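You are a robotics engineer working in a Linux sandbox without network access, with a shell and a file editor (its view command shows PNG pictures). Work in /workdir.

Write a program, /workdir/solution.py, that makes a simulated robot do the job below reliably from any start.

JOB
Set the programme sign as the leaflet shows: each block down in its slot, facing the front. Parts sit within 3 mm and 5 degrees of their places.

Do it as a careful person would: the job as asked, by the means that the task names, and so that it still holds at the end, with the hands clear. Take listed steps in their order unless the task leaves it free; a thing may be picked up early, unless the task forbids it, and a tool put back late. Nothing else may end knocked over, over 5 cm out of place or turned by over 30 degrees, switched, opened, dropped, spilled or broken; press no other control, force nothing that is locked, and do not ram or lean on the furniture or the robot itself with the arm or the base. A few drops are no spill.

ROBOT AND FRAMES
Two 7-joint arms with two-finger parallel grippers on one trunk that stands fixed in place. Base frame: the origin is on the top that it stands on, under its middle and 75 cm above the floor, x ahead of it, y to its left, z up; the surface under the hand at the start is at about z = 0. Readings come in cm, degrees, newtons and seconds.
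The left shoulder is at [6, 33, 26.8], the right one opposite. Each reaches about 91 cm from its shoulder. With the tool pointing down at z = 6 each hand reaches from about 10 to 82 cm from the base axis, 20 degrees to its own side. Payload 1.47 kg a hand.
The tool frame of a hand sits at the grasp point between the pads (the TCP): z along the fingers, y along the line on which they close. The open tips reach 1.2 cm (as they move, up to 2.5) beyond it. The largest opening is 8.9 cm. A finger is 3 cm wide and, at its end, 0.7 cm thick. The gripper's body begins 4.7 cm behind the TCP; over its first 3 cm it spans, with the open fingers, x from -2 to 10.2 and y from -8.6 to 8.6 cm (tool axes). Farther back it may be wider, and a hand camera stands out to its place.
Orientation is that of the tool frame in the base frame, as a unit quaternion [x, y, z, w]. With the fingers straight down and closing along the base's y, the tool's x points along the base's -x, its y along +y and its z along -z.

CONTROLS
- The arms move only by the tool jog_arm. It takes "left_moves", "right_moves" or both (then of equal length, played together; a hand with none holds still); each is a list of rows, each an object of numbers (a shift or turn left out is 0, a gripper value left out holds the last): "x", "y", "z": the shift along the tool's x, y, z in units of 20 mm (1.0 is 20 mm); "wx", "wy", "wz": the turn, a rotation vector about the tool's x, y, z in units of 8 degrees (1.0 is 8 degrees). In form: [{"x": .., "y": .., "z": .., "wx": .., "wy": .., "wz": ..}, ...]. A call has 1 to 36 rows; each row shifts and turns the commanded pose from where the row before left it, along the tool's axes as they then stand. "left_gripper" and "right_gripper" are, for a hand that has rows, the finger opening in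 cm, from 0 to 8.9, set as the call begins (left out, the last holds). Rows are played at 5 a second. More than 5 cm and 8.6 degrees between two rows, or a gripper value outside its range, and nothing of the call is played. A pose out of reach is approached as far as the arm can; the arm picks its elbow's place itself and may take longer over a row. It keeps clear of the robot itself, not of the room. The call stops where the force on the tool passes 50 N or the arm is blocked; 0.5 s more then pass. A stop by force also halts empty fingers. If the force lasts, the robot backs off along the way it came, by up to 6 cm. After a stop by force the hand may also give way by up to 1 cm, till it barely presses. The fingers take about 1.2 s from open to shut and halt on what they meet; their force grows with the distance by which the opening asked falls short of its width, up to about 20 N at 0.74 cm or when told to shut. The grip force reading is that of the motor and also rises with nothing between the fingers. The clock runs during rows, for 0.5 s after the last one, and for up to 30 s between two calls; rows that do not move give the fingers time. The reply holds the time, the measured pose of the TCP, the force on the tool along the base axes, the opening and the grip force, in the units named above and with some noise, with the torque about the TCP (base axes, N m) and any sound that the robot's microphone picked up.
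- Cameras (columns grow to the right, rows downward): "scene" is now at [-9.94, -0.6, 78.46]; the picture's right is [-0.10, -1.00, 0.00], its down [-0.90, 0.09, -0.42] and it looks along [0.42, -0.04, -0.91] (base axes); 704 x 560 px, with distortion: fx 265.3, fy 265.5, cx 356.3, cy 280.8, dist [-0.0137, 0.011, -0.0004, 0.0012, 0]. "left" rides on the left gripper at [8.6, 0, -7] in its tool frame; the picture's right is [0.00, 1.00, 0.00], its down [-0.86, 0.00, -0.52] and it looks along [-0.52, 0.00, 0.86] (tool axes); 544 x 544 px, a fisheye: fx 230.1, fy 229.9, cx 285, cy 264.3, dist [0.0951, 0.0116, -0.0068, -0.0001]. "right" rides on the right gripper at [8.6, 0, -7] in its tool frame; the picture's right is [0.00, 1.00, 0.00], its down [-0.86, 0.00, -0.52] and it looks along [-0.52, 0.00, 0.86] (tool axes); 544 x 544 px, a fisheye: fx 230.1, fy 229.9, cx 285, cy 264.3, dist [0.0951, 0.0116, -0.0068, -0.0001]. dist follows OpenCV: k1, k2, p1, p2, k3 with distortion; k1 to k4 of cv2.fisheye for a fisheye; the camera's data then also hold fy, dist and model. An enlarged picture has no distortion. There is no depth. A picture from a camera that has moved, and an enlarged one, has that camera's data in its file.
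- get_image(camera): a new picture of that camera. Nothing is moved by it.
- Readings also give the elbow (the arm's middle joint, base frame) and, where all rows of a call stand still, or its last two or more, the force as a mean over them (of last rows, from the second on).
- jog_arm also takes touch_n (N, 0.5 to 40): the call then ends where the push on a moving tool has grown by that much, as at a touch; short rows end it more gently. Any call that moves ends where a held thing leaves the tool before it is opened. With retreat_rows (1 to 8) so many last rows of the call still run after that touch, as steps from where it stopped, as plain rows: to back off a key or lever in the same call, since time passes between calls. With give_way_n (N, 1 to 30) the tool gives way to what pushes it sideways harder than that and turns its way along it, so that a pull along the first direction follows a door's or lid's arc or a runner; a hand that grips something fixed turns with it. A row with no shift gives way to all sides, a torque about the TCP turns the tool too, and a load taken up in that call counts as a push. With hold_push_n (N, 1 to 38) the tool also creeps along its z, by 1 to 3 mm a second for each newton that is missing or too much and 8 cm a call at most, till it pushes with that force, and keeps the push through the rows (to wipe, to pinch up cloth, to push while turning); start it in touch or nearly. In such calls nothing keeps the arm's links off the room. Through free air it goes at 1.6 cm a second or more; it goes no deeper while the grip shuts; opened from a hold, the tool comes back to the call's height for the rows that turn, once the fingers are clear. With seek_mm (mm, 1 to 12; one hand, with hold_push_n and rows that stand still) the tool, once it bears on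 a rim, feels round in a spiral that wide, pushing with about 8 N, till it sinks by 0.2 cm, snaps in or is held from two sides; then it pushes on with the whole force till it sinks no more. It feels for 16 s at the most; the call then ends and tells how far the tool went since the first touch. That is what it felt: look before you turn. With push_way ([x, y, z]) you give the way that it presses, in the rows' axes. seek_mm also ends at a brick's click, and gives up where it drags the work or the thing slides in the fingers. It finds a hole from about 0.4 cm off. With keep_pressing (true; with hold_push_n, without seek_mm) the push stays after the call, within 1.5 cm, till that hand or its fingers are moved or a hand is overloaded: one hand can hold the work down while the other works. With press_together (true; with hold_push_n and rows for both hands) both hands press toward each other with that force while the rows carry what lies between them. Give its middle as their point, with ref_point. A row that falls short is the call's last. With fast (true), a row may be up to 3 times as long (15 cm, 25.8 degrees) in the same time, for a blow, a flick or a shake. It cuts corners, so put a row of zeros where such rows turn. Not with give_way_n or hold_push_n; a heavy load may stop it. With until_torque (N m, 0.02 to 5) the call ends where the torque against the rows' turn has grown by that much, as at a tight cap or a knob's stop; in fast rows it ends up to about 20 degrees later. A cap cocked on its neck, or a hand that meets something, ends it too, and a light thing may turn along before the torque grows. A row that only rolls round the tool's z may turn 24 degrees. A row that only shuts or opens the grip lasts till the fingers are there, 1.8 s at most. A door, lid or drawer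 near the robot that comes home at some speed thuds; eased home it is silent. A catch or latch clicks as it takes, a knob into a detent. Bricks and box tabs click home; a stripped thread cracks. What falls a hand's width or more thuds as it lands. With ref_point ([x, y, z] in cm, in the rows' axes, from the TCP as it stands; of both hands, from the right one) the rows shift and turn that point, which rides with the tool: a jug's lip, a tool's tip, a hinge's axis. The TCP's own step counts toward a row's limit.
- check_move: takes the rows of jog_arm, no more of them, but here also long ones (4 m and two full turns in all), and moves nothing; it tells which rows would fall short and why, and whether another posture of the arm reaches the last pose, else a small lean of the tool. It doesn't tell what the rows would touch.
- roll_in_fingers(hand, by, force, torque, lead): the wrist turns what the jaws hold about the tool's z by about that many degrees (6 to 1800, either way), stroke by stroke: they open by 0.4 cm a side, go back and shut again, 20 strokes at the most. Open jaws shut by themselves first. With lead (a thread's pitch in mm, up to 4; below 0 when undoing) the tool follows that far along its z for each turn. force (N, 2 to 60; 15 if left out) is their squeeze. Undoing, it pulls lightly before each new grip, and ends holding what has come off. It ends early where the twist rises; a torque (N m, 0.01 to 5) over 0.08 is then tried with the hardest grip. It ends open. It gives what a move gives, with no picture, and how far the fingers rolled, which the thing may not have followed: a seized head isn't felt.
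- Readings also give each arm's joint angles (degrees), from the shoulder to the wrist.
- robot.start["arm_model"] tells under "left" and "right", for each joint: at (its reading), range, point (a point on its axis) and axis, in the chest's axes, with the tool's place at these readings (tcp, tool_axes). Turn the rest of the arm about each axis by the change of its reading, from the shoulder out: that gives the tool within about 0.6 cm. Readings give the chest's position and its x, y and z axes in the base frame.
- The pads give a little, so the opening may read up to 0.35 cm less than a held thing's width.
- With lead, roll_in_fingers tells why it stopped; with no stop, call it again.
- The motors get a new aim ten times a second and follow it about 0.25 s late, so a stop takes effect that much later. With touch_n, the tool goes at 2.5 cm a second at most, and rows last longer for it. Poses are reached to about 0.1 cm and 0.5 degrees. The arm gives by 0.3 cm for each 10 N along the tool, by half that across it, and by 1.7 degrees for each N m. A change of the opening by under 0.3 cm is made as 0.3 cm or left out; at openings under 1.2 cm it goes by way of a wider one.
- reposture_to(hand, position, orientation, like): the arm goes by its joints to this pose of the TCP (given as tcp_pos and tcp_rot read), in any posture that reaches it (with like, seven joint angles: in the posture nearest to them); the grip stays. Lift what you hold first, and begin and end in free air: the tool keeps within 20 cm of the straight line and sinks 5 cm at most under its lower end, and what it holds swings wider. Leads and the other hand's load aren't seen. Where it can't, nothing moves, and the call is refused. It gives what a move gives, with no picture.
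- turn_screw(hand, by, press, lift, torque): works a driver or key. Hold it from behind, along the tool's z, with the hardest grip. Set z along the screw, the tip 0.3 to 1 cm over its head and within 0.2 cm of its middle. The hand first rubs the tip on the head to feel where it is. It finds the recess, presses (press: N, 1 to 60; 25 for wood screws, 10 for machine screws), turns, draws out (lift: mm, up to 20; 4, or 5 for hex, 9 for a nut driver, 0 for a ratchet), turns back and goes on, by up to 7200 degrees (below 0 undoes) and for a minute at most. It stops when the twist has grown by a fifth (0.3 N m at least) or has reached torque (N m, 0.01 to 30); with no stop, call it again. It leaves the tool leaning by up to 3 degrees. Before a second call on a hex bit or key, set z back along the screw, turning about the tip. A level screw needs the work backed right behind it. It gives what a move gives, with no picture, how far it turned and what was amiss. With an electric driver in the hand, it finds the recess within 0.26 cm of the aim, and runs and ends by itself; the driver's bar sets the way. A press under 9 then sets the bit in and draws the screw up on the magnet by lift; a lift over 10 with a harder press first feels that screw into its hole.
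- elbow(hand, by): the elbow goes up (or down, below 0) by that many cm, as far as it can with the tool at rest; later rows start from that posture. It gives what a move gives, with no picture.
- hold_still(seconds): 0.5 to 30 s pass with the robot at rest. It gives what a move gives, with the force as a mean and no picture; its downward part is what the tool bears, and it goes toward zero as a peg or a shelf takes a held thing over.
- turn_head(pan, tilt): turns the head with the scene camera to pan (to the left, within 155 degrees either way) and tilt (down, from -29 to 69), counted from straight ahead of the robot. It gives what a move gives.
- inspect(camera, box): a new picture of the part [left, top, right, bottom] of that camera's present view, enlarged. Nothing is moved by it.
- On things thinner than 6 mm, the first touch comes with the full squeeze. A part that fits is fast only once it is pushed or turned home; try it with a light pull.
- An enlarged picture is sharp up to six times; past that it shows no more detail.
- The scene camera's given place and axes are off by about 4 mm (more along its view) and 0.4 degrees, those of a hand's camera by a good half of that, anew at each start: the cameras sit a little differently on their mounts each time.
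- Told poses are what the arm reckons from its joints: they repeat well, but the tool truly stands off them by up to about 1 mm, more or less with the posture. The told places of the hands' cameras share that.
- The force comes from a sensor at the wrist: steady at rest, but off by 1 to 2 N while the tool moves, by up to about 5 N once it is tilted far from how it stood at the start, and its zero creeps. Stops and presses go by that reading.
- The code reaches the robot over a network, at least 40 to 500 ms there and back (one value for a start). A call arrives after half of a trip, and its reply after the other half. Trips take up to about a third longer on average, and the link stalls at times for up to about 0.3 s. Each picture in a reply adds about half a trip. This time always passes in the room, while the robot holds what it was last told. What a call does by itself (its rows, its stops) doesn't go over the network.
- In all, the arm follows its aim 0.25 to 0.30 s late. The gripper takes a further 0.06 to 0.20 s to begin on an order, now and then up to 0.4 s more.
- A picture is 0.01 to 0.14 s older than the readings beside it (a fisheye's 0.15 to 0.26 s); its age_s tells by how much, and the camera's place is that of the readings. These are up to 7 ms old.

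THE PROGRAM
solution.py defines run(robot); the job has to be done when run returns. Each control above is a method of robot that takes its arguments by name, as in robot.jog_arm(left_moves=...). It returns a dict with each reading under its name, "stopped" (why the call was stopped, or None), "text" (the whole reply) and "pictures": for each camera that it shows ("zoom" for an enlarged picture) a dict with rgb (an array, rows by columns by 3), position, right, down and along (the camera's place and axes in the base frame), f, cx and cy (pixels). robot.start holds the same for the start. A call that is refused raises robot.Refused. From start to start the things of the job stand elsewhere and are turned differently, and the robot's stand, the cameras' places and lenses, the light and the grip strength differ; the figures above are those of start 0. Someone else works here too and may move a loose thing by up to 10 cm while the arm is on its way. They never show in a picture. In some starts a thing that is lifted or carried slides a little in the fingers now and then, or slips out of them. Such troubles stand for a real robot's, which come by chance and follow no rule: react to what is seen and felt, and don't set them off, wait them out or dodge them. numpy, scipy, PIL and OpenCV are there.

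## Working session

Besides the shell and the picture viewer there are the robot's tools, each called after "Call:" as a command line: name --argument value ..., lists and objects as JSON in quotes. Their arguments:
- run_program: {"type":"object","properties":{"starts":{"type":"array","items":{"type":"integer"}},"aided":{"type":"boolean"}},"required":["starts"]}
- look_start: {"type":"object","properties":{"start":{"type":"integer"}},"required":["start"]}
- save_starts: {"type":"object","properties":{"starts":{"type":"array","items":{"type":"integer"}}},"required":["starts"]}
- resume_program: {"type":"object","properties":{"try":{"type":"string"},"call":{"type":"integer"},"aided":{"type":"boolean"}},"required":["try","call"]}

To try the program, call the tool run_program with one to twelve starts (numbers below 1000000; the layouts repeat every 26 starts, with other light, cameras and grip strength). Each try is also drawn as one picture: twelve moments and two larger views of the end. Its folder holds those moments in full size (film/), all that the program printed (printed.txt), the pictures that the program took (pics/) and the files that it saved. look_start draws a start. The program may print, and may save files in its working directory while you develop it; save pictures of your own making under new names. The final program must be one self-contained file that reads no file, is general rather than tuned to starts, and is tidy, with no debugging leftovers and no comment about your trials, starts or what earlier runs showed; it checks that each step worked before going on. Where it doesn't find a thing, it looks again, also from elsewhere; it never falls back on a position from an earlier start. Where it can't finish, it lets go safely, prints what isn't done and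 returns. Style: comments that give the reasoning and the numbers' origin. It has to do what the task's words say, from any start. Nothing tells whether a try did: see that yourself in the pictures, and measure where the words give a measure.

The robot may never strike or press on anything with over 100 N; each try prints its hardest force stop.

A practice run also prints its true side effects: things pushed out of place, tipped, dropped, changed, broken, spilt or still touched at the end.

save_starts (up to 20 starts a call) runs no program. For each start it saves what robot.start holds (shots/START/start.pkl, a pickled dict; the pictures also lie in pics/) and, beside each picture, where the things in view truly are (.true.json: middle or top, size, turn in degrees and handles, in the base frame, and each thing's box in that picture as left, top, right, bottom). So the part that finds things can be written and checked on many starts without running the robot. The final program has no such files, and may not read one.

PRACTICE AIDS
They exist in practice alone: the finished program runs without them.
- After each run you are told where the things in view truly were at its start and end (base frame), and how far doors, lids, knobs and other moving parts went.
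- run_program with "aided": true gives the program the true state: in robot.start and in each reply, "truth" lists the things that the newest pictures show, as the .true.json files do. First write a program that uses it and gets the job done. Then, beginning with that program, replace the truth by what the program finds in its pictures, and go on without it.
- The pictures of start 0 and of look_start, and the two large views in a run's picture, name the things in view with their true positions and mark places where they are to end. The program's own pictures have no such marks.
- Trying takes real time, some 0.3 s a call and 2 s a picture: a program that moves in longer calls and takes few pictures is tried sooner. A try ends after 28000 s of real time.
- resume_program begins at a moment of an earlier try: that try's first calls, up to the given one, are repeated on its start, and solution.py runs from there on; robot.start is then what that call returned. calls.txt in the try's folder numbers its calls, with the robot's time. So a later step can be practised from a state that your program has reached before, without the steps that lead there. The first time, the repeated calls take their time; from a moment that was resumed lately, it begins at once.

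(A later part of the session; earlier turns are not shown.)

```bash
cd /workdir; cat src/e_job.py
```

```text
# ---------------------------------------------------------------- the job

GOOD_FIT = 0.7      # share of the edges found; a right pose gives 0.8 and more, a wrong one about 0.5
STAND_FIT = 0.6     # less for the stand, whose edges fade in the shade of its blocks
PICKS = 12          # for one slot; a block that falls face down needs up to four more
SURVEYS = 40        # looks at the whole table: two would do, and each surprise costs one more
TRUNK = Box.spanning(np.eye(4), (-14, -4.5, 0), (4.5, 4.5, 25))     # the robot's own, which is bluish too
FAR = 47            # beyond the trays; other things stand there, and the leaflet hides much of the table

Hold = namedtuple('Hold', 'arm grip opening')


class Job:
    def __init__(self, robot):
        self.robot = robot
        self.arms = [Arm(robot, 'left'), Arm(robot, 'right')]
        self.cast = colour_cast(robot.start['pictures']['scene']['rgb'])
        self.head_correction = np.eye(4)
        self.leaflet = self.stand = None
        self.tiles, self.filled = {}, set()
        self.blocks, self.pockets, self.spots, self.unsearched = [], [], [], []
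        self.ground = np.zeros(Relief.GROUND.shape[:2])
        self.calibrated = False
        self.failed = []        # (arm, pose of its tool) where a pick or an insertion went wrong
        self.tries = Counter()  # picks made for each slot
        self.glances = itertools.cycle(((15, 58), (-15, 58), (0, 65)))  # pan and tilt; each has the table in view
        self.random = np.random.default_rng(0)

    # ------------------------------------------------------------ what stands where

    def sheet(self):
        return Box.spanning(self.leaflet, (-SHEET[0], -0.2, 0), (SHEET[0], 0.5, SHEET[1]))

    def others(self, block=None):
        return [Box(other.pose, BLOCK) for other in self.blocks if other is not block]

    def explained(self, block=None):
        """The boxes that account for blue in a picture, apart from that block."""
        boxes = self.others(block) + stand_boxes(self.stand, self.filled)[2:]
        return [self.sheet(), TRUNK] + [Box(box.pose, box.half + 0.2) for box in boxes]

    def screens(self, block=None):
        """All that can hide that block."""
        return self.explained(block) + stand_boxes(raised(self.stand, -RIM))

    def relief(self, block=None, slots=()):
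        """All that a hand could run into, apart from that block and those in these slots."""
        strips = [Box.spanning(self.leaflet, (-SHEET[0], -0.2, z), (SHEET[0], 0.5, z + 1)) for z in range(30)]
        blocks = [Box(box.pose, box.half + 0.2) for box in self.others(block)]     # as the head camera errs
        return Relief([Box(TRUNK.pose, TRUNK.half - (1.5, 1.5, 0)), *strips, *blocks, *map(pocket_box, self.pockets),
                       *stand_boxes(self.stand, self.filled - set(slots))], self.ground)

    def note_pocket(self, block):
        if block.pocketed:
            self.pockets = [pose for pose in self.pockets if distance(pose, block.pose) > 2.5] + [block.pose]

    def head_view(self, whole=None, points=None):
        if whole is None:
            picture = self.robot.get_image(camera='scene')['pictures']['scene']
        else:
            picture = enlarge(self.robot, 'scene', whole, points)
        return View(picture, self.cast, self.head_correction)

    def find_stand(self, view, screens=()):
        screens = [self.sheet(), *screens]
        # The rough pose can be half a slot off, and the fit would then lock on to the neighbouring slots.
        guesses = [rough @ shift(x=PITCH * part) for rough in search_stand(view, self.filled, screens)
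                   for part in (0, -0.4, 0.4)]
        pose, quality = fit_stand(view, guesses, self.filled, screens)
        if quality < STAND_FIT:
            raise Surprise('the stand is not seen well enough')
        return pose

    def overview(self):
        """Finds the leaflet and the stand. Returns the whole view, a close one of the stand, and its pose there."""
        whole = self.head_view()
        try:
            self.leaflet = find_leaflet(whole)
        except Surprise:
            if not self.tiles:      # once it is read, blocks in the stand may well hide its bars
                raise
        if not self.tiles:
            close = self.head_view(whole, self.sheet().corners())
            self.tiles = read_leaflet(close, find_leaflet(close))
        rough = search_stand(whole, self.filled, [self.sheet()])[0]
        close = self.head_view(whole, Box.spanning(rough, (*-STAND - 4, 0), (*STAND + 4, 10)).corners())
        return whole, close, self.find_stand(close)

    def survey(self):
        """Parks the hands and finds everything anew with the head camera."""
        for arm in self.arms:
            arm.park()
        try:
            whole, close, seen = self.overview()
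        except Surprise:
            pan, tilt = next(self.glances)
            self.robot.turn_head(pan=pan, tilt=tilt)    # the next look is another one
            raise
        if not self.calibrated:
            self.stand = level(seen)
            for arm in self.arms:
                self.calibrate(arm)
            self.calibrated = True
            return self.survey()
        if distance(seen, self.stand) < 2 and angle(seen, self.stand) < 2:
            # The stand has not moved since a hand measured it: the difference is the head camera's error.
            self.head_correction = self.head_correction @ inv(close.pose) @ self.stand @ inv(seen) @ close.pose
            whole, close = (View(view.lens, self.cast, self.head_correction) for view in (whole, close))
        else:
            self.stand = level(seen)
        self.filled = {slot for slot in self.filled if self.top_is_blue(close, slot)}
        self.blocks = []
        places = [patch.mean(0) for patch in blue_patches(whole, (22, 0, 3.5), 60, self.explained())]
        places = np.reshape([place for place in places if 3 < place[0] < FAR + 13], (-1, 3))
        while len(places):
            # One sharp enlargement holds a tray and a bit more.
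            group = norm(places - places[places[:, 1].argmax()], axis=1) < 28
            corners = np.concatenate([Box(shift(*place), np.full(3, 4.5)).corners() for place in places[group]])
            close = self.head_view(whole, corners)
            self.check_pockets(close)
            for place in places[group]:
                self.notice(close, place, 8)
            places = places[~group]
        self.map_table(whole)
        # The head camera cannot see behind the shoulders, the stand and its own pole.
        self.unsearched = [np.array([x, y, 3.0]) for x, y in ((18, 45), (18, -45), (34, 0), (16, 16), (16, -16),
                                                                (38, 35), (38, -35))]

    def top_is_blue(self, view, slot):
        top = apply(self.stand @ slot_pose(slot), lattice(np.linspace(-1, 1, 11), np.linspace(-0.3, 0.3, 5), BLOCK[2]))
        return is_block(view.colours(top)).mean() > 0.6

    def is_new(self, point):
        return all(box.gap(point) > 0.6 for box in self.others())

    def check_pockets(self, view):
        """Adds the blocks that still stand in known pockets, so that one that fell among them is told apart."""
        for pocket in self.pockets:
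            if self.is_new(pocket[:3, 3]) and view.sees(Box(pocket, BLOCK).corners()).all():
                block = best_block([view], [(pocket, True)], RESTING, [])
                block.read([view], self.tiles)
                if block.quality > (0.5 if block.marked else GOOD_FIT) and distance(block.pose, pocket) < 0.6:
                    block.pose = shift(*(pocket - block.pose)[:3, 3]) @ block.pose
                    self.blocks.append(block)

    def notice(self, view, place, radius):
        """Adds the blocks round that place that are not yet known.

        Blocks that touch in the picture make one patch, so what each leaves unexplained is looked at anew.
        """
        tried = []
        while True:
            points = [patch.mean(0) for patch in blue_patches(view, place, radius, self.explained())]
            points = [point for point in points if norm(point - place) < radius - 2.5 and self.is_new(point)
                      and all(norm(point - other) > 1 for other in tried)]
            if not points:
                return
            tried.append(points[0])
            block = block_from_one_view(view, points[0], self.explained())
            if block.pose[0, 3] > FAR and block.quality < 0.6:     # some other blue thing, such as a pen
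                continue
            block.read([view], self.tiles)
            # One view gives no height: what seems to be inside the stand is in truth on top of it.
            while min(box.gap(block.pose[:3, 3]) for box in stand_boxes(self.stand)) < 0.5:
                block.pose = shift(*0.3 * unit(view.eye - block.pose[:3, 3])) @ block.pose
                block.pocketed = False
            self.blocks.append(block)
            self.note_pocket(block)

    def map_table(self, view):
        """Notes where the trays' boards and other things are, and spots with 3 cm of bare table all round."""
        grid = Relief.GROUND
        x, y = grid[..., 0], grid[..., 1]
        rgb = view.colours(grid + BOARD * UP)
        seen = view.sees(grid, [self.sheet(), TRUNK] + stand_boxes(self.stand, self.filled))
        # Far off, whatever is dark or hidden is taken to be as tall as a pen in a cup, and leaning as far.
        other = (is_block(rgb) & view.sees(grid, [Box(box.pose, box.half + 1.5) for box in self.others()])) | ~seen
        other = cv2.dilate(np.uint8(other & (x > FAR + 5) | (x > FAR + 17)), np.ones((11, 11)))
        self.ground = np.maximum(BOARD * (is_wood(rgb) & seen), 16 * other)
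        # Farther out lie the arms' bases and the table's edges.
        bare = ~is_wood(rgb) & ~is_block(rgb) & seen & (3 < x) & (x < FAR) & (abs(y) < 23)
        room = 0.5 * cv2.distanceTransform(np.uint8(bare), cv2.DIST_L2, 5)
        self.spots = [(spot, min(free, 6)) for spot, free in zip(grid[room > 3], room[room > 3])]

    # ------------------------------------------------------------ looking with the hands

    def nearest_arms(self, point):
        return sorted(self.arms, key=lambda arm: norm(point - arm.shoulder))

    def approach(self, arm, tool):
        """Brings the arm to its entry pose, if it can go from there to the tool's pose."""
        for other in self.arms:
            if other is not arm:
                other.park()
        if not 1 < arm.opening < 3.2:
            arm.set_fingers(2 * BLOCK[1] + SPARE)
        try:
            arm.enter(tool)
        except self.robot.Refused:
            return False
        return arm.can_follow([raised(tool, HOVER), tool])

    def calibrate(self, arm):
        """Corrects the hand camera's given place from views of the stand from all sides."""
        views, stands = [], []
        for yaw in (0, 90, 180, 270):
            tool = self.stand @ turn(z=yaw) @ shift(-3, 0, 17) @ DOWN
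            if arm.fits(tool, self.relief(), 0, 3) and self.approach(arm, tool):
                arm.move([raised(tool, 3), tool])
                view = arm.look()
                with contextlib.suppress(Surprise):     # the other sides may do
                    stands.append(self.find_stand(view))
                    views.append(view)
        if len(views) < 2:
            raise Surprise('the %s hand cannot look at the stand' % arm.name)
        correction, stand, miss = solve_mount(views, stands)
        if miss > 0.25:
            raise Surprise('the stand has moved')
        arm.correction, self.stand = arm.correction @ correction, stand

    def view_from(self, point, azimuth, block=None):
        """Puts a hand camera where it looks down on the point from about that side; returns its arm."""
        relief, near = self.relief(), Box(shift(*point), np.full(3, 1.6)).corners()
        screens = self.others(block) + [self.sheet()] + stand_boxes(self.stand, self.filled)
        for (aside, out), arm, twist in itertools.product(
                ((0, 13), (-30, 13), (30, 13), (0, 8), (-50, 12), (50, 12), (-40, 6), (40, 6)),
                self.nearest_arms(point), (-35, 35, 0, -75, 75)):
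            eye = shift(*point) @ turn(z=azimuth + aside) @ shift(out, 0, 18)
            tool = eye @ turn(z=twist) @ DOWN @ shift(*-arm.mount[:3, 3])
            view = arm.foresee(tool)
            if (view.sees(near).all() and view.sees(point[None] + 0.5 * UP, screens).all()
                    and arm.fits(tool, relief, 0, 3) and self.approach(arm, tool)):
                arm.move([raised(tool, HOVER), tool])
                return arm
        return None

    def examine(self, block):
        """Goes round a block with a hand camera till its pose is sure and its glyph read, or all is seen."""
        block.examined, views, middles = True, [], []
        front = heading(-block.pose[:3, 1]) if abs(block.pose[2, 1]) < 0.7 else heading(block.pose[:3, 0])
        seats = self.pockets + [self.stand @ slot_pose(slot) for slot in self.tiles if slot not in self.filled]
        point, empty = block.pose[:3, 3], 0
        for side in (0, 180, 90, 270):
            arm = self.view_from(point, front + side, block)
            if arm is None:
                continue
            view = arm.look(Box(shift(*point), np.full(3, 4.0)).corners())
            middle = blue_near(view, point, self.explained(block))
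            if middle is None:
                empty += 1
                continue
            views.append(view)
            middles.append(middle)
            if len(views) > 1:
                found = block_from_views(views, middles, self.screens(block), seats)
                block.pose, block.pocketed, block.quality = found.pose, found.pocketed, found.quality
                block.slots, block.marked = set(), False
                block.read(views, self.tiles, self.others(block))
                if block.quality > GOOD_FIT and (block.marked or abs(block.pose[2, 1]) > 0.9):
                    return
        if empty > len(views):
            self.blocks.remove(block)

    def fallen(self):
        """The blocks that lie, lean, are on the stand, or stand loose with their glyph hidden."""
        def on_stand(block):
            return stand_boxes(self.stand)[0].gap(block.pose[:3, 3] * (1, 1, 0)) < 1

        for block in list(self.blocks):
            if not block.examined and (on_stand(block) or not block.pocketed):
                self.examine(block)
        return [block for block in self.blocks if not block.stuck
                and (on_stand(block) or not block.upright() or not (block.pocketed or block.marked))]

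    def block_for(self, slot):
        """A block for the slot; looks further till there is one, or nowhere left to look."""
        while True:
            fitting = [block for block in self.blocks if slot in block.slots and not block.stuck]
            unread = sorted((block for block in self.blocks if not block.slots and not block.examined),
< truncated lines 281-372 >
...                 continue
                for goal, way in self.ways(arm, tool, grip, kinds, relief):
                    if max(map(arm.stretch, way)) > STRETCH - 0.4:      # the block may be that much farther off
                        continue
                    if not self.approach(arm, tool):
                        unreached.append((arm, tool))
                        break
                    if arm.can_follow([raised(tool, HOVER), tool, *way]):
                        return Hold(arm, grip, opening), goal if rank else None
        return None

    # ------------------------------------------------------------ handling

    def pick(self, block, arm, grip, opening):
        """Measures the block from just above it and takes it."""
        self.failed.append((arm, block.pose @ grip))    # struck off again if all goes well
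        arm.move([raised(block.pose @ grip, HOVER + 3), raised(block.pose @ grip, HOVER)], width_in(grip) + SPARE)
        view = arm.look(Box(block.pose, BLOCK + 1.2).corners())
        # The head camera errs by up to 0.4 cm; farther off it may be another block, in a tray that was moved.
        guesses = [(shift(x, y) @ block.pose, block.pocketed) for x, y in itertools.product((0, -0.3, 0.3), repeat=2)]
        found = best_block([view], guesses, RESTING, self.screens(block))
        if found.quality > GOOD_FIT and distance(found.pose, block.pose) < 0.8:
            block.pose = found.pose
        elif block.pocketed or found.quality < 0.4:     # a loose one was measured from several sides already
            raise Surprise('a block is not where it was')
        self.note_pocket(block)
        tool = block.pose @ grip
        arm.move([raised(tool, 3.2)], opening)
        if arm.feel(tool) > 0.3:
            raise Surprise('the fingers did not get down to the block')
        arm.settle(tool)
        off = inv(arm.tool) @ tool
        arm.set_fingers(0)
        if not -0.4 < arm.opening - width_in(grip) < 0.2:    # the pads give by up to 0.35 cm
            arm.set_fingers(opening)
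            raise Surprise('the fingers did not close on the block')
        # The pads square and centre the block; an error along them stays.
        arm.held = shift(off[0, 3], 0, off[2, 3]) @ turn(y=turn_of(off)[1]) @ inv(grip)
        self.blocks.remove(block)
        self.failed.pop()

    def watch_stand(self, arm):
        """The stand as the hand's camera sees it from close by; None if it has been moved.

        From there all slots look alike, so the fit begins at the last known pose. In doubt the
        hand rises till the stand's ends are in view.
        """
        screens = [self.sheet(), Box(arm.tool @ arm.held, BLOCK + 0.7)]
        pose, quality = fit_stand(arm.look(), [self.stand], self.filled, screens)
        if quality < STAND_FIT or distance(pose, self.stand) > 0.6 or angle(pose, self.stand) > 2:
            low = arm.tool
            arm.move([raised(low, 10) if arm.may_reach(raised(low, 10), 2) else arm.entry(low)])
            found = self.find_stand(arm.look(), [Box(arm.tool @ arm.held, BLOCK + 0.7)])
            if distance(found, pose) > 0.6 or angle(found, pose) > 2:
                self.stand = level(found)
                return None
            arm.move([low])
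        self.stand = level(pose)
        return pose

    def insert(self, arm, slot):
        """Carries the held block to its slot and feels it in; where it won't go, it stays in the hand."""
        seat = slot_pose(slot)
        for _ in range(3):
            # Look from beside the row, where no other block stands behind the held one.
            camera = apply(seat @ inv(arm.held), arm.mount[:3, 3])[0]
            lookout = shift(np.clip(camera, -13, 13) - camera, 4.9 * np.sign(seat[1, 3]) - seat[1, 3]) @ seat
            ways = (self.carrying(arm, arm.tool, self.stand @ end @ inv(arm.held), arm.held, self.relief())
                    for end in (lookout, seat))
            way = next((way[:-1] for way in ways if way and arm.can_follow(way[:-1])), None)
            if way is None:
                break
            arm.move(way)
            seen = self.watch_stand(arm)
            if seen is None:
                continue
            arm.held = block_in_hand(arm.look(Box(arm.tool @ arm.held, BLOCK + 1.5).corners()), arm.tool, arm.held)
            tool = frame((seen @ seat)[:3, 3], self.stand[:3, :3]) @ inv(arm.held)
            above, ready = at_height(tool, arm.tool[2, 3]), raised(tool, DEPTH + 0.4)
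            if not (arm.fits(tool, self.relief(), 2 * BLOCK[1], 2 * BLOCK[1] + 1, margin=0.03, spare=-1)
                    and arm.can_follow([above, tool])):
                break
            arm.move([above])
            if arm.feel(ready) < 0.2:
                arm.settle(ready)
            # The slot leaves 0.6 mm a side, less than the arm's own error, so the block may land on the rim.
            # A push may ease it over the rounded edge. Only then feel round: inside the slot that tugs the stand.
            if arm.feel(raised(tool, -0.3)) > 0.55:
                arm.press([STILL] * 4, 8)
            if arm.tool[2, 3] - tool[2, 3] > 0.5:
                arm.press([STILL] * 3, 8, seek_mm=4)
            if -0.4 < arm.tool[2, 3] - tool[2, 3] < DEPTH - 0.4:    # it may have slid down in the fingers since
                arm.set_fingers(2 * BLOCK[1] + 1)
                self.check_seated(arm, slot)
                return
        self.failed.append((arm, self.stand @ seat @ inv(arm.held)))

    def check_seated(self, arm, slot):
        arm.jog(arm.rows([raised(arm.tool, 4)]) + [STILL])  # after a press it may end a little aside
        arm.move([raised(arm.tool, 2)], 2 * BLOCK[1] + SPARE)
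        seat = self.stand @ slot_pose(slot)
        view = arm.look(Box(seat, BLOCK + 1.2).corners())
        found = best_block([view], [(seat, True)], (0.3, 0.3, 0.3, 2, 2, 2), stand_boxes(self.stand, self.filled)[2:])
        if found.quality < 0.5 or distance(found.pose, seat) > DEPTH / 2:
            raise Surprise('the block does not sit in its slot')
        self.filled.add(slot)

    def set_down(self, arm, slot, planned=None):
        """Sets the held block down by touch, as planned or else wherever it can; returns its pose."""
        relief, grip = self.relief(), inv(arm.held)
        first = [] if planned is None else [(planned, self.carrying(arm, arm.tool, planned @ grip, arm.held, relief))]
        others = (way for kinds in self.rests(slot) for way in self.ways(arm, arm.tool, grip, kinds, relief))
        for goal, way in itertools.chain(first, others):
            if way and arm.can_follow(way):
                arm.move(way[:-1])
                arm.move([raised(way[-1], 2.5)])
                if abs(self.let_go(arm, raised(way[-1], -1.0)) - 1.0) > 0.4:
                    raise Surprise('the block did not come down as it was held')
                return goal
        raise Surprise('there is no place to set the block down')

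    def let_go(self, arm, lowest):
        """Lowers the held block till it bears on something, and leaves it; returns how far short of `lowest`."""
        short = arm.feel(lowest)
        if short > 0.5 and not arm.stopped:     # it is still in the air
            arm.enter(arm.tool)
            raise Surprise('the block cannot be lowered there')
        arm.set_fingers(arm.opening + 1)
        arm.move([raised(arm.tool, HOVER)])
        return short

    def free_hands(self):
        """Puts down what a hand still holds: on the bare table, or failing that just where it is."""
        for arm in self.arms:
            try:
                if arm.held is not None:
                    self.set_down(arm, min(self.tiles))
            except Surprise:
                if arm.held is not None:
                    self.let_go(arm, at_height(arm.tool, 2.5))

    def step(self):
        """Moves one block on; False if none can be moved. One that has twice defied the hand waits for more room."""
        for patience in (2, np.inf):
            for slot, block in self.tasks():
                if sum(distance(tool, block.pose) < 5 for _, tool in self.failed) < patience and self.fill(slot, block):
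                    return True
        return False

    def tasks(self):
        """Slots with their blocks: fallen blocks first, as they are in the way, then slots that a hand can get at."""
        for block in self.fallen():
            slots = [slot for slot in self.open_slots() if slot in block.slots or not block.slots]
            if slots:
                yield max(slots, key=lambda slot: self.sits_in(slot, block)), block
        for slot in self.open_slots():
            block, seat = self.block_for(slot), self.stand @ slot_pose(slot)
            relief = self.relief(block)
            if block and any(arm.fits(seat @ grip, relief, 2 * BLOCK[1], 2 * BLOCK[1] + 1)
                             for _, grip in grips(seat) if can_insert(grip) for arm in self.arms):
                yield slot, block

    def sits_in(self, slot, block):
        seat = self.stand @ slot_pose(slot)
        return slot in block.slots and distance(block.pose, seat) < 0.45 and angle(block.pose, seat) < 6

    def fill(self, slot, block):
        """Brings the block one step nearer to the slot; False if it is stuck for now."""
        if self.sits_in(slot, block):
            self.blocks.remove(block)
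            self.filled.add(slot)
            return True
        self.tries[slot] += 1
        while not self.bring(block, slot):
            if not self.make_room(block):
                block.stuck = not self.drag(block)
                break
        self.tries[slot] -= block.stuck
        return not block.stuck

    def drag(self, block):
        """Draws a lying block that the fingers can't get round to where they can, by pressing on it."""
        relief, centre, box = self.relief(block), block.pose[:3, 3], Box(block.pose, BLOCK - 0.15)
        if block.pocketed or np.ptp(box.corners()[:, 2]) > 3.6:     # a standing one would topple
            return False
        top = centre + UP * min(BLOCK / (abs(block.pose[2, :3]) + 1e-6))
        foot = np.array([[*centre[:2], box.corners()[:, 2].min() - BOARD - 0.5]])
        tips = [(arm, shift(*top) @ turn(z=yaw) @ DOWN @ turn(y=lean) @ shift(1.5 * np.sign(lean), 0, -2.5))
                for lean in (0, 25, -25, 50) for arm in self.nearest_arms(centre) for yaw in range(0, 360, 15)]
        tips = dict(enumerate((arm, tool) for arm, tool in tips if arm.fits(raised(tool, 0.2), relief, 0, 0)))
        steps = [apply(turn(z=yaw), (length, 0, 0)) for length in (2, 4, 7) for yaw in range(0, 360, 20)]
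        # It is not to run into anything, fall farther than off a tray, or come nearer to the table's edge.
        steps = [step for step in steps
                 if not relief.clears(foot + step) and abs(centre + step)[1] < max(abs(centre[1]), 35)
                 and all(relief.clears(box.skin(0.5) + part * step) for part in np.linspace(0.2, 1, 9))]
        freeing = (step for step in steps
                   if any(self.holds(Block(shift(*step) @ block.pose, False, 0), relief, self.stand)))
        for step in itertools.chain(freeing, self.random.permutation(steps)):
            for number, (arm, tool) in list(tips.items()):
                if not all(arm.fits(shift(*part * step + 0.2 * UP) @ tool, relief, 0, 0) for part in (0.33, 0.67, 1)):
                    continue
                if not (self.approach(arm, tool) and arm.can_follow([raised(tool, HOVER), tool, shift(*step) @ tool])):
                    del tips[number]    # it won't be in reach for another step either
                    continue
                arm.move([raised(tool, HOVER), raised(tool, 2.5)], opening=0)
                if abs(arm.feel(raised(tool, -1.0)) - 1.0) < 0.7:
                    arm.press(arm.rows([shift(*step) @ arm.tool], 0.4) + [STILL] * 2, 3)
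                    block.pose = shift(*step) @ block.pose
                arm.move([raised(arm.tool, HOVER)])
                block.examined = False
                return True
        return False

    def make_room(self, block):
        """Takes a set block out to the table, if the few next to a fallen one keep the hand from it."""
        seats = {slot: self.stand @ slot_pose(slot) for slot in self.filled}
        near = sorted((slot for slot in seats if distance(seats[slot], block.pose) < 9),
                      key=lambda slot: distance(seats[slot], block.pose))
        if block.pocketed or not any(self.holds(block, self.relief(block, near), self.stand)):
            return False
        for slot in near:
            neighbour = Block(seats[slot], True, 1.0)
            self.filled.remove(slot)
            self.blocks.append(neighbour)
            if self.bring(neighbour, slot):
                return True
            self.blocks.remove(neighbour)
            self.filled.add(slot)
        return False

    def bring(self, block, slot):
        """Brings the block to the slot if it is known to belong there and can go, else to the bare table."""
        planned = self.plan(block, slot)
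        if planned is None:
            return False
        hold, goal = planned
        self.pick(block, *hold)
        if goal is None:
            self.insert(hold.arm, slot)
        if hold.arm.held is not None:
            block.pose = self.set_down(hold.arm, slot, goal)
            # Once it stands, an unread block shows both its faces.
            block.pocketed, block.examined = False, bool(block.slots) or not block.upright()
            self.blocks.append(block)
        return True

    def open_slots(self):
        """The slots still worth a try, the lower step first: blocks on the upper one are in the hand's way."""
        return sorted(slot for slot in self.tiles if slot not in self.filled and self.tries[slot] < PICKS)


def run(robot):
    job, idle = Job(robot), 0
    troubles = (Surprise, robot.Refused, np.linalg.LinAlgError)     # a fit can fail outright on a poor picture
    for _ in range(SURVEYS):
        try:
            job.free_hands()
            job.survey()
            if not job.open_slots() or idle > 1:
                break
            steps = 0
            while job.step():
                steps += 1
            idle = 0 if steps else idle + 1
            job.failed.clear()      # with all else done there is more room, and they are worth another try
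        except troubles as trouble:
            print('Looking again:', trouble)
    else:
        with contextlib.suppress(*troubles):
            job.free_hands()
            for arm in job.arms:
                arm.park()
    missing = ['%s step, slot %d' % (('lower', 'upper')[step], column + 1)
               for step, column in sorted(set(job.tiles) - job.filled)]
    if not job.tiles:
        print('Not done: the leaflet could not be read.')
    else:
        print('Not done: ' + '; '.join(missing) if missing else 'The sign is set.')
```

```bash
cd /workdir; sed -n 276,376p src/e_job.py; ls runs/029_start3113/pics | tail -40; ls runs/029_start3113/film
```

```text
    def block_for(self, slot):
        """A block for the slot; looks further till there is one, or nowhere left to look."""
        while True:
            fitting = [block for block in self.blocks if slot in block.slots and not block.stuck]
            unread = sorted((block for block in self.blocks if not block.slots and not block.examined),
                            key=lambda block: (block.marked, -block.quality))
            if fitting:
                seat = self.stand @ slot_pose(slot)
                return min(fitting, key=lambda block: (block.pocketed, distance(block.pose, seat)))
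            if unread and not (unread[0].marked and self.unsearched):
                self.examine(unread[0])
            elif self.unsearched:
                place = self.unsearched.pop(0)
                arm = self.view_from(place + 3 * UP, 90 * np.sign(place[1]))
                if arm:
                    self.notice(arm.look(), place, 16)
            else:
                return None

    # ------------------------------------------------------------ planning

    def carrying(self, arm, start, end, held, relief):
        """The way from one pose of the tool to the other, as low as is safe; None if there is none."""
        hanging = max(tool[2, 3] - Box(tool @ held, BLOCK).corners()[:, 2].min() for tool in (start, end))
        tallest = max(box.corners()[:, 2].max() for box in self.others() + stand_boxes(self.stand, self.filled))
        for extra in (1.2, 5, 9):
            height = tallest + hanging + extra
            poses = arm.route(start, end, height)
            if all(relief.clears_hand(tool, 0, width_in(inv(held)), 0.5) and relief.clears(arm.wrist(tool) + WRIST)
                   and relief.clears(Box(tool @ held, BLOCK + 0.3).corners())
                   for tool in poses if distance(tool, poses[0]) > 0.1):    # straight up it is free
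                lifts = [raised(start, by) for by in (0.4, 0.9, 1.6, HOVER) if start[2, 3] + by < height]
                return [*lifts, *poses, end]    # short rows draw it gently out of its pocket
        return None

    def rests(self, slot, block=None):
        """Poses on the bare table for a block on its way to the slot: three ranks of lists of one kind each.

        First upright, so that a plumb hand can take it on; then lying, so that it can be stood up
        from there; last lying anyhow. They are drawn by lot, the roomy ones first, so that a place
        that proves awkward is not chosen again and again.
        """
        relief, seat = self.relief(block), self.stand @ slot_pose(slot)
        lots = self.random.integers(len(self.spots), size=3000) if self.spots else []
        spots = sorted((self.spots[lot] for lot in lots), key=lambda spot: self.random.uniform(0, 2) - spot[1])
        places = [shift(*spot) @ turn(z=self.random.uniform(0, 360)) for spot, _ in spots
                  if relief.clears(level_grid(spot + 0.1 * UP, 2.5, 0.6).reshape(-1, 3))]

        def suited(kind, holds):
            return [place @ kind for place in places
                    if any(arm.fits(place @ kind @ grip, relief, width_in(grip), width_in(grip) + SPARE, spare=3)
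                           for arm, grip in holds)]

        standing = suited(STANDING, [(arm, grip) for arm in self.arms for grip in PLUMB
                                     if arm.may_reach(seat @ grip, 1)])
        yield [standing]
        yield [suited(kind, [(arm, grip) for grip in righting_grips(kind) for arm in self.arms
                             if any(self.ways(arm, None, grip, [standing], relief))]) for kind in LYING]
        yield [[place @ kind for place in places] for kind in LYING]

    def ways(self, arm, start, grip, kinds, relief):
        """A few goals of each kind at which the hand, holding the block so, has room; each with the way there."""
        width = width_in(grip)
        for goals in kinds:
            if goals and above_table(goals[0], grip):
                roomy = (goal for goal in goals if arm.fits(goal @ grip, relief, width, width + 1))
                for goal in itertools.islice(roomy, 4):
                    way = self.carrying(arm, goal @ grip if start is None else start, goal @ grip, inv(grip), relief)
                    if way:
                        yield goal, way

    def failures(self, arm, tool):
        return sum(who is arm and distance(pose, tool) < 1 and angle(pose, tool) < 10 for who, pose in self.failed)

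    def holds(self, block, relief, seat):
        """The ways to take the block for which there is room and that have not failed before, best first."""
        ways = [(cost + farther + 2 * tight + 3 * self.failures(arm, seat @ grip),
                 Hold(arm, grip, width_in(grip) + spare))
                for cost, grip in grips(block.pose) for tight, spare in enumerate((SPARE, SPARE / 2))
                for farther, arm in enumerate(self.nearest_arms(block.pose[:3, 3]))
                if not self.failures(arm, block.pose @ grip)]
        return (hold for _, hold in sorted(ways, key=lambda way: way[0])
                if hold.arm.fits(block.pose @ hold.grip, relief, width_in(hold.grip), hold.opening))

    def plan(self, block, slot):
        """Chooses hold and goal, and brings the arm to its entry pose. The goal None is the slot."""
        relief, seat = self.relief(block), self.stand @ slot_pose(slot)
        unreached = []
        for rank, kinds in enumerate(itertools.chain([[[seat] * (slot in block.slots)]], self.rests(slot, block))):
            if not block.slots:     # either end may be its top
                kinds = kinds + [[goal @ turn(y=180) for goal in goals] for goals in kinds]
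            for arm, grip, opening in self.holds(block, relief, seat) if any(kinds) else ():
                tool = block.pose @ grip
                if any(who is arm and angle(pose, tool) < 5 for who, pose in unreached):
                    continue
                if rank == 0 and (not can_insert(grip) or self.failures(arm, seat @ grip) > 1):
                    continue
                for goal, way in self.ways(arm, tool, grip, kinds, relief):
                    if max(map(arm.stretch, way)) > STRETCH - 0.4:      # the block may be that much farther off
                        continue
                    if not self.approach(arm, tool):
909_right.json
909_right.png
916_left.json
916_left.png
922_right.json
922_right.png
927_zoom.json
927_zoom.png
932_zoom.json
932_zoom.png
938_zoom.json
938_zoom.png
943_zoom.json
943_zoom.png
948_zoom.json
948_zoom.png
953_zoom.json
953_zoom.png
956_scene.json
956_scene.png
957_zoom.json
957_zoom.png
958_zoom.json
958_zoom.png
959_zoom.json
959_zoom.png
963_zoom.json
963_zoom.png
968_zoom.json
968_zoom.png
974_left.json
974_left.png
980_right.json
980_right.png
986_left.json
986_left.png
992_right.json
992_right.png
999_left.json
999_left.png
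00_0s.png
01_50s.png
02_99s.png
03_154s.png
04_231s.png
05_356s.png
06_585s.png
07_728s.png
08_896s.png
09_1087s.png
10_1305s.png
11_1510s.png
```

```bash
cd /workdir; export OMP_NUM_THREADS=1; cat dev/ends.py; python3 dev/ends.py 029
```

```text
import sys,glob,cv2,numpy as np
ims=[]
for d in sorted(glob.glob(f'runs/{sys.argv[1]}_start*')):
    P=sorted(glob.glob(d+'/pics/*.png'),key=lambda p:int(p.split('/')[-1].split('_')[0]))
    i=max(k for k,p in enumerate(P) if 'scene' in p); im=cv2.resize(cv2.imread(P[i+1]),(520,414),interpolation=cv2.INTER_AREA)
    im=np.uint8(255*(im/255)**0.7); cv2.putText(im,d.split('start')[1],(5,22),0,.8,(0,0,255),2); ims.append(im)
while len(ims)%3: ims.append(0*ims[0])
cv2.imwrite('dev/a.png',np.vstack([np.hstack(ims[i:i+3]) for i in range(0,len(ims),3)]))
```

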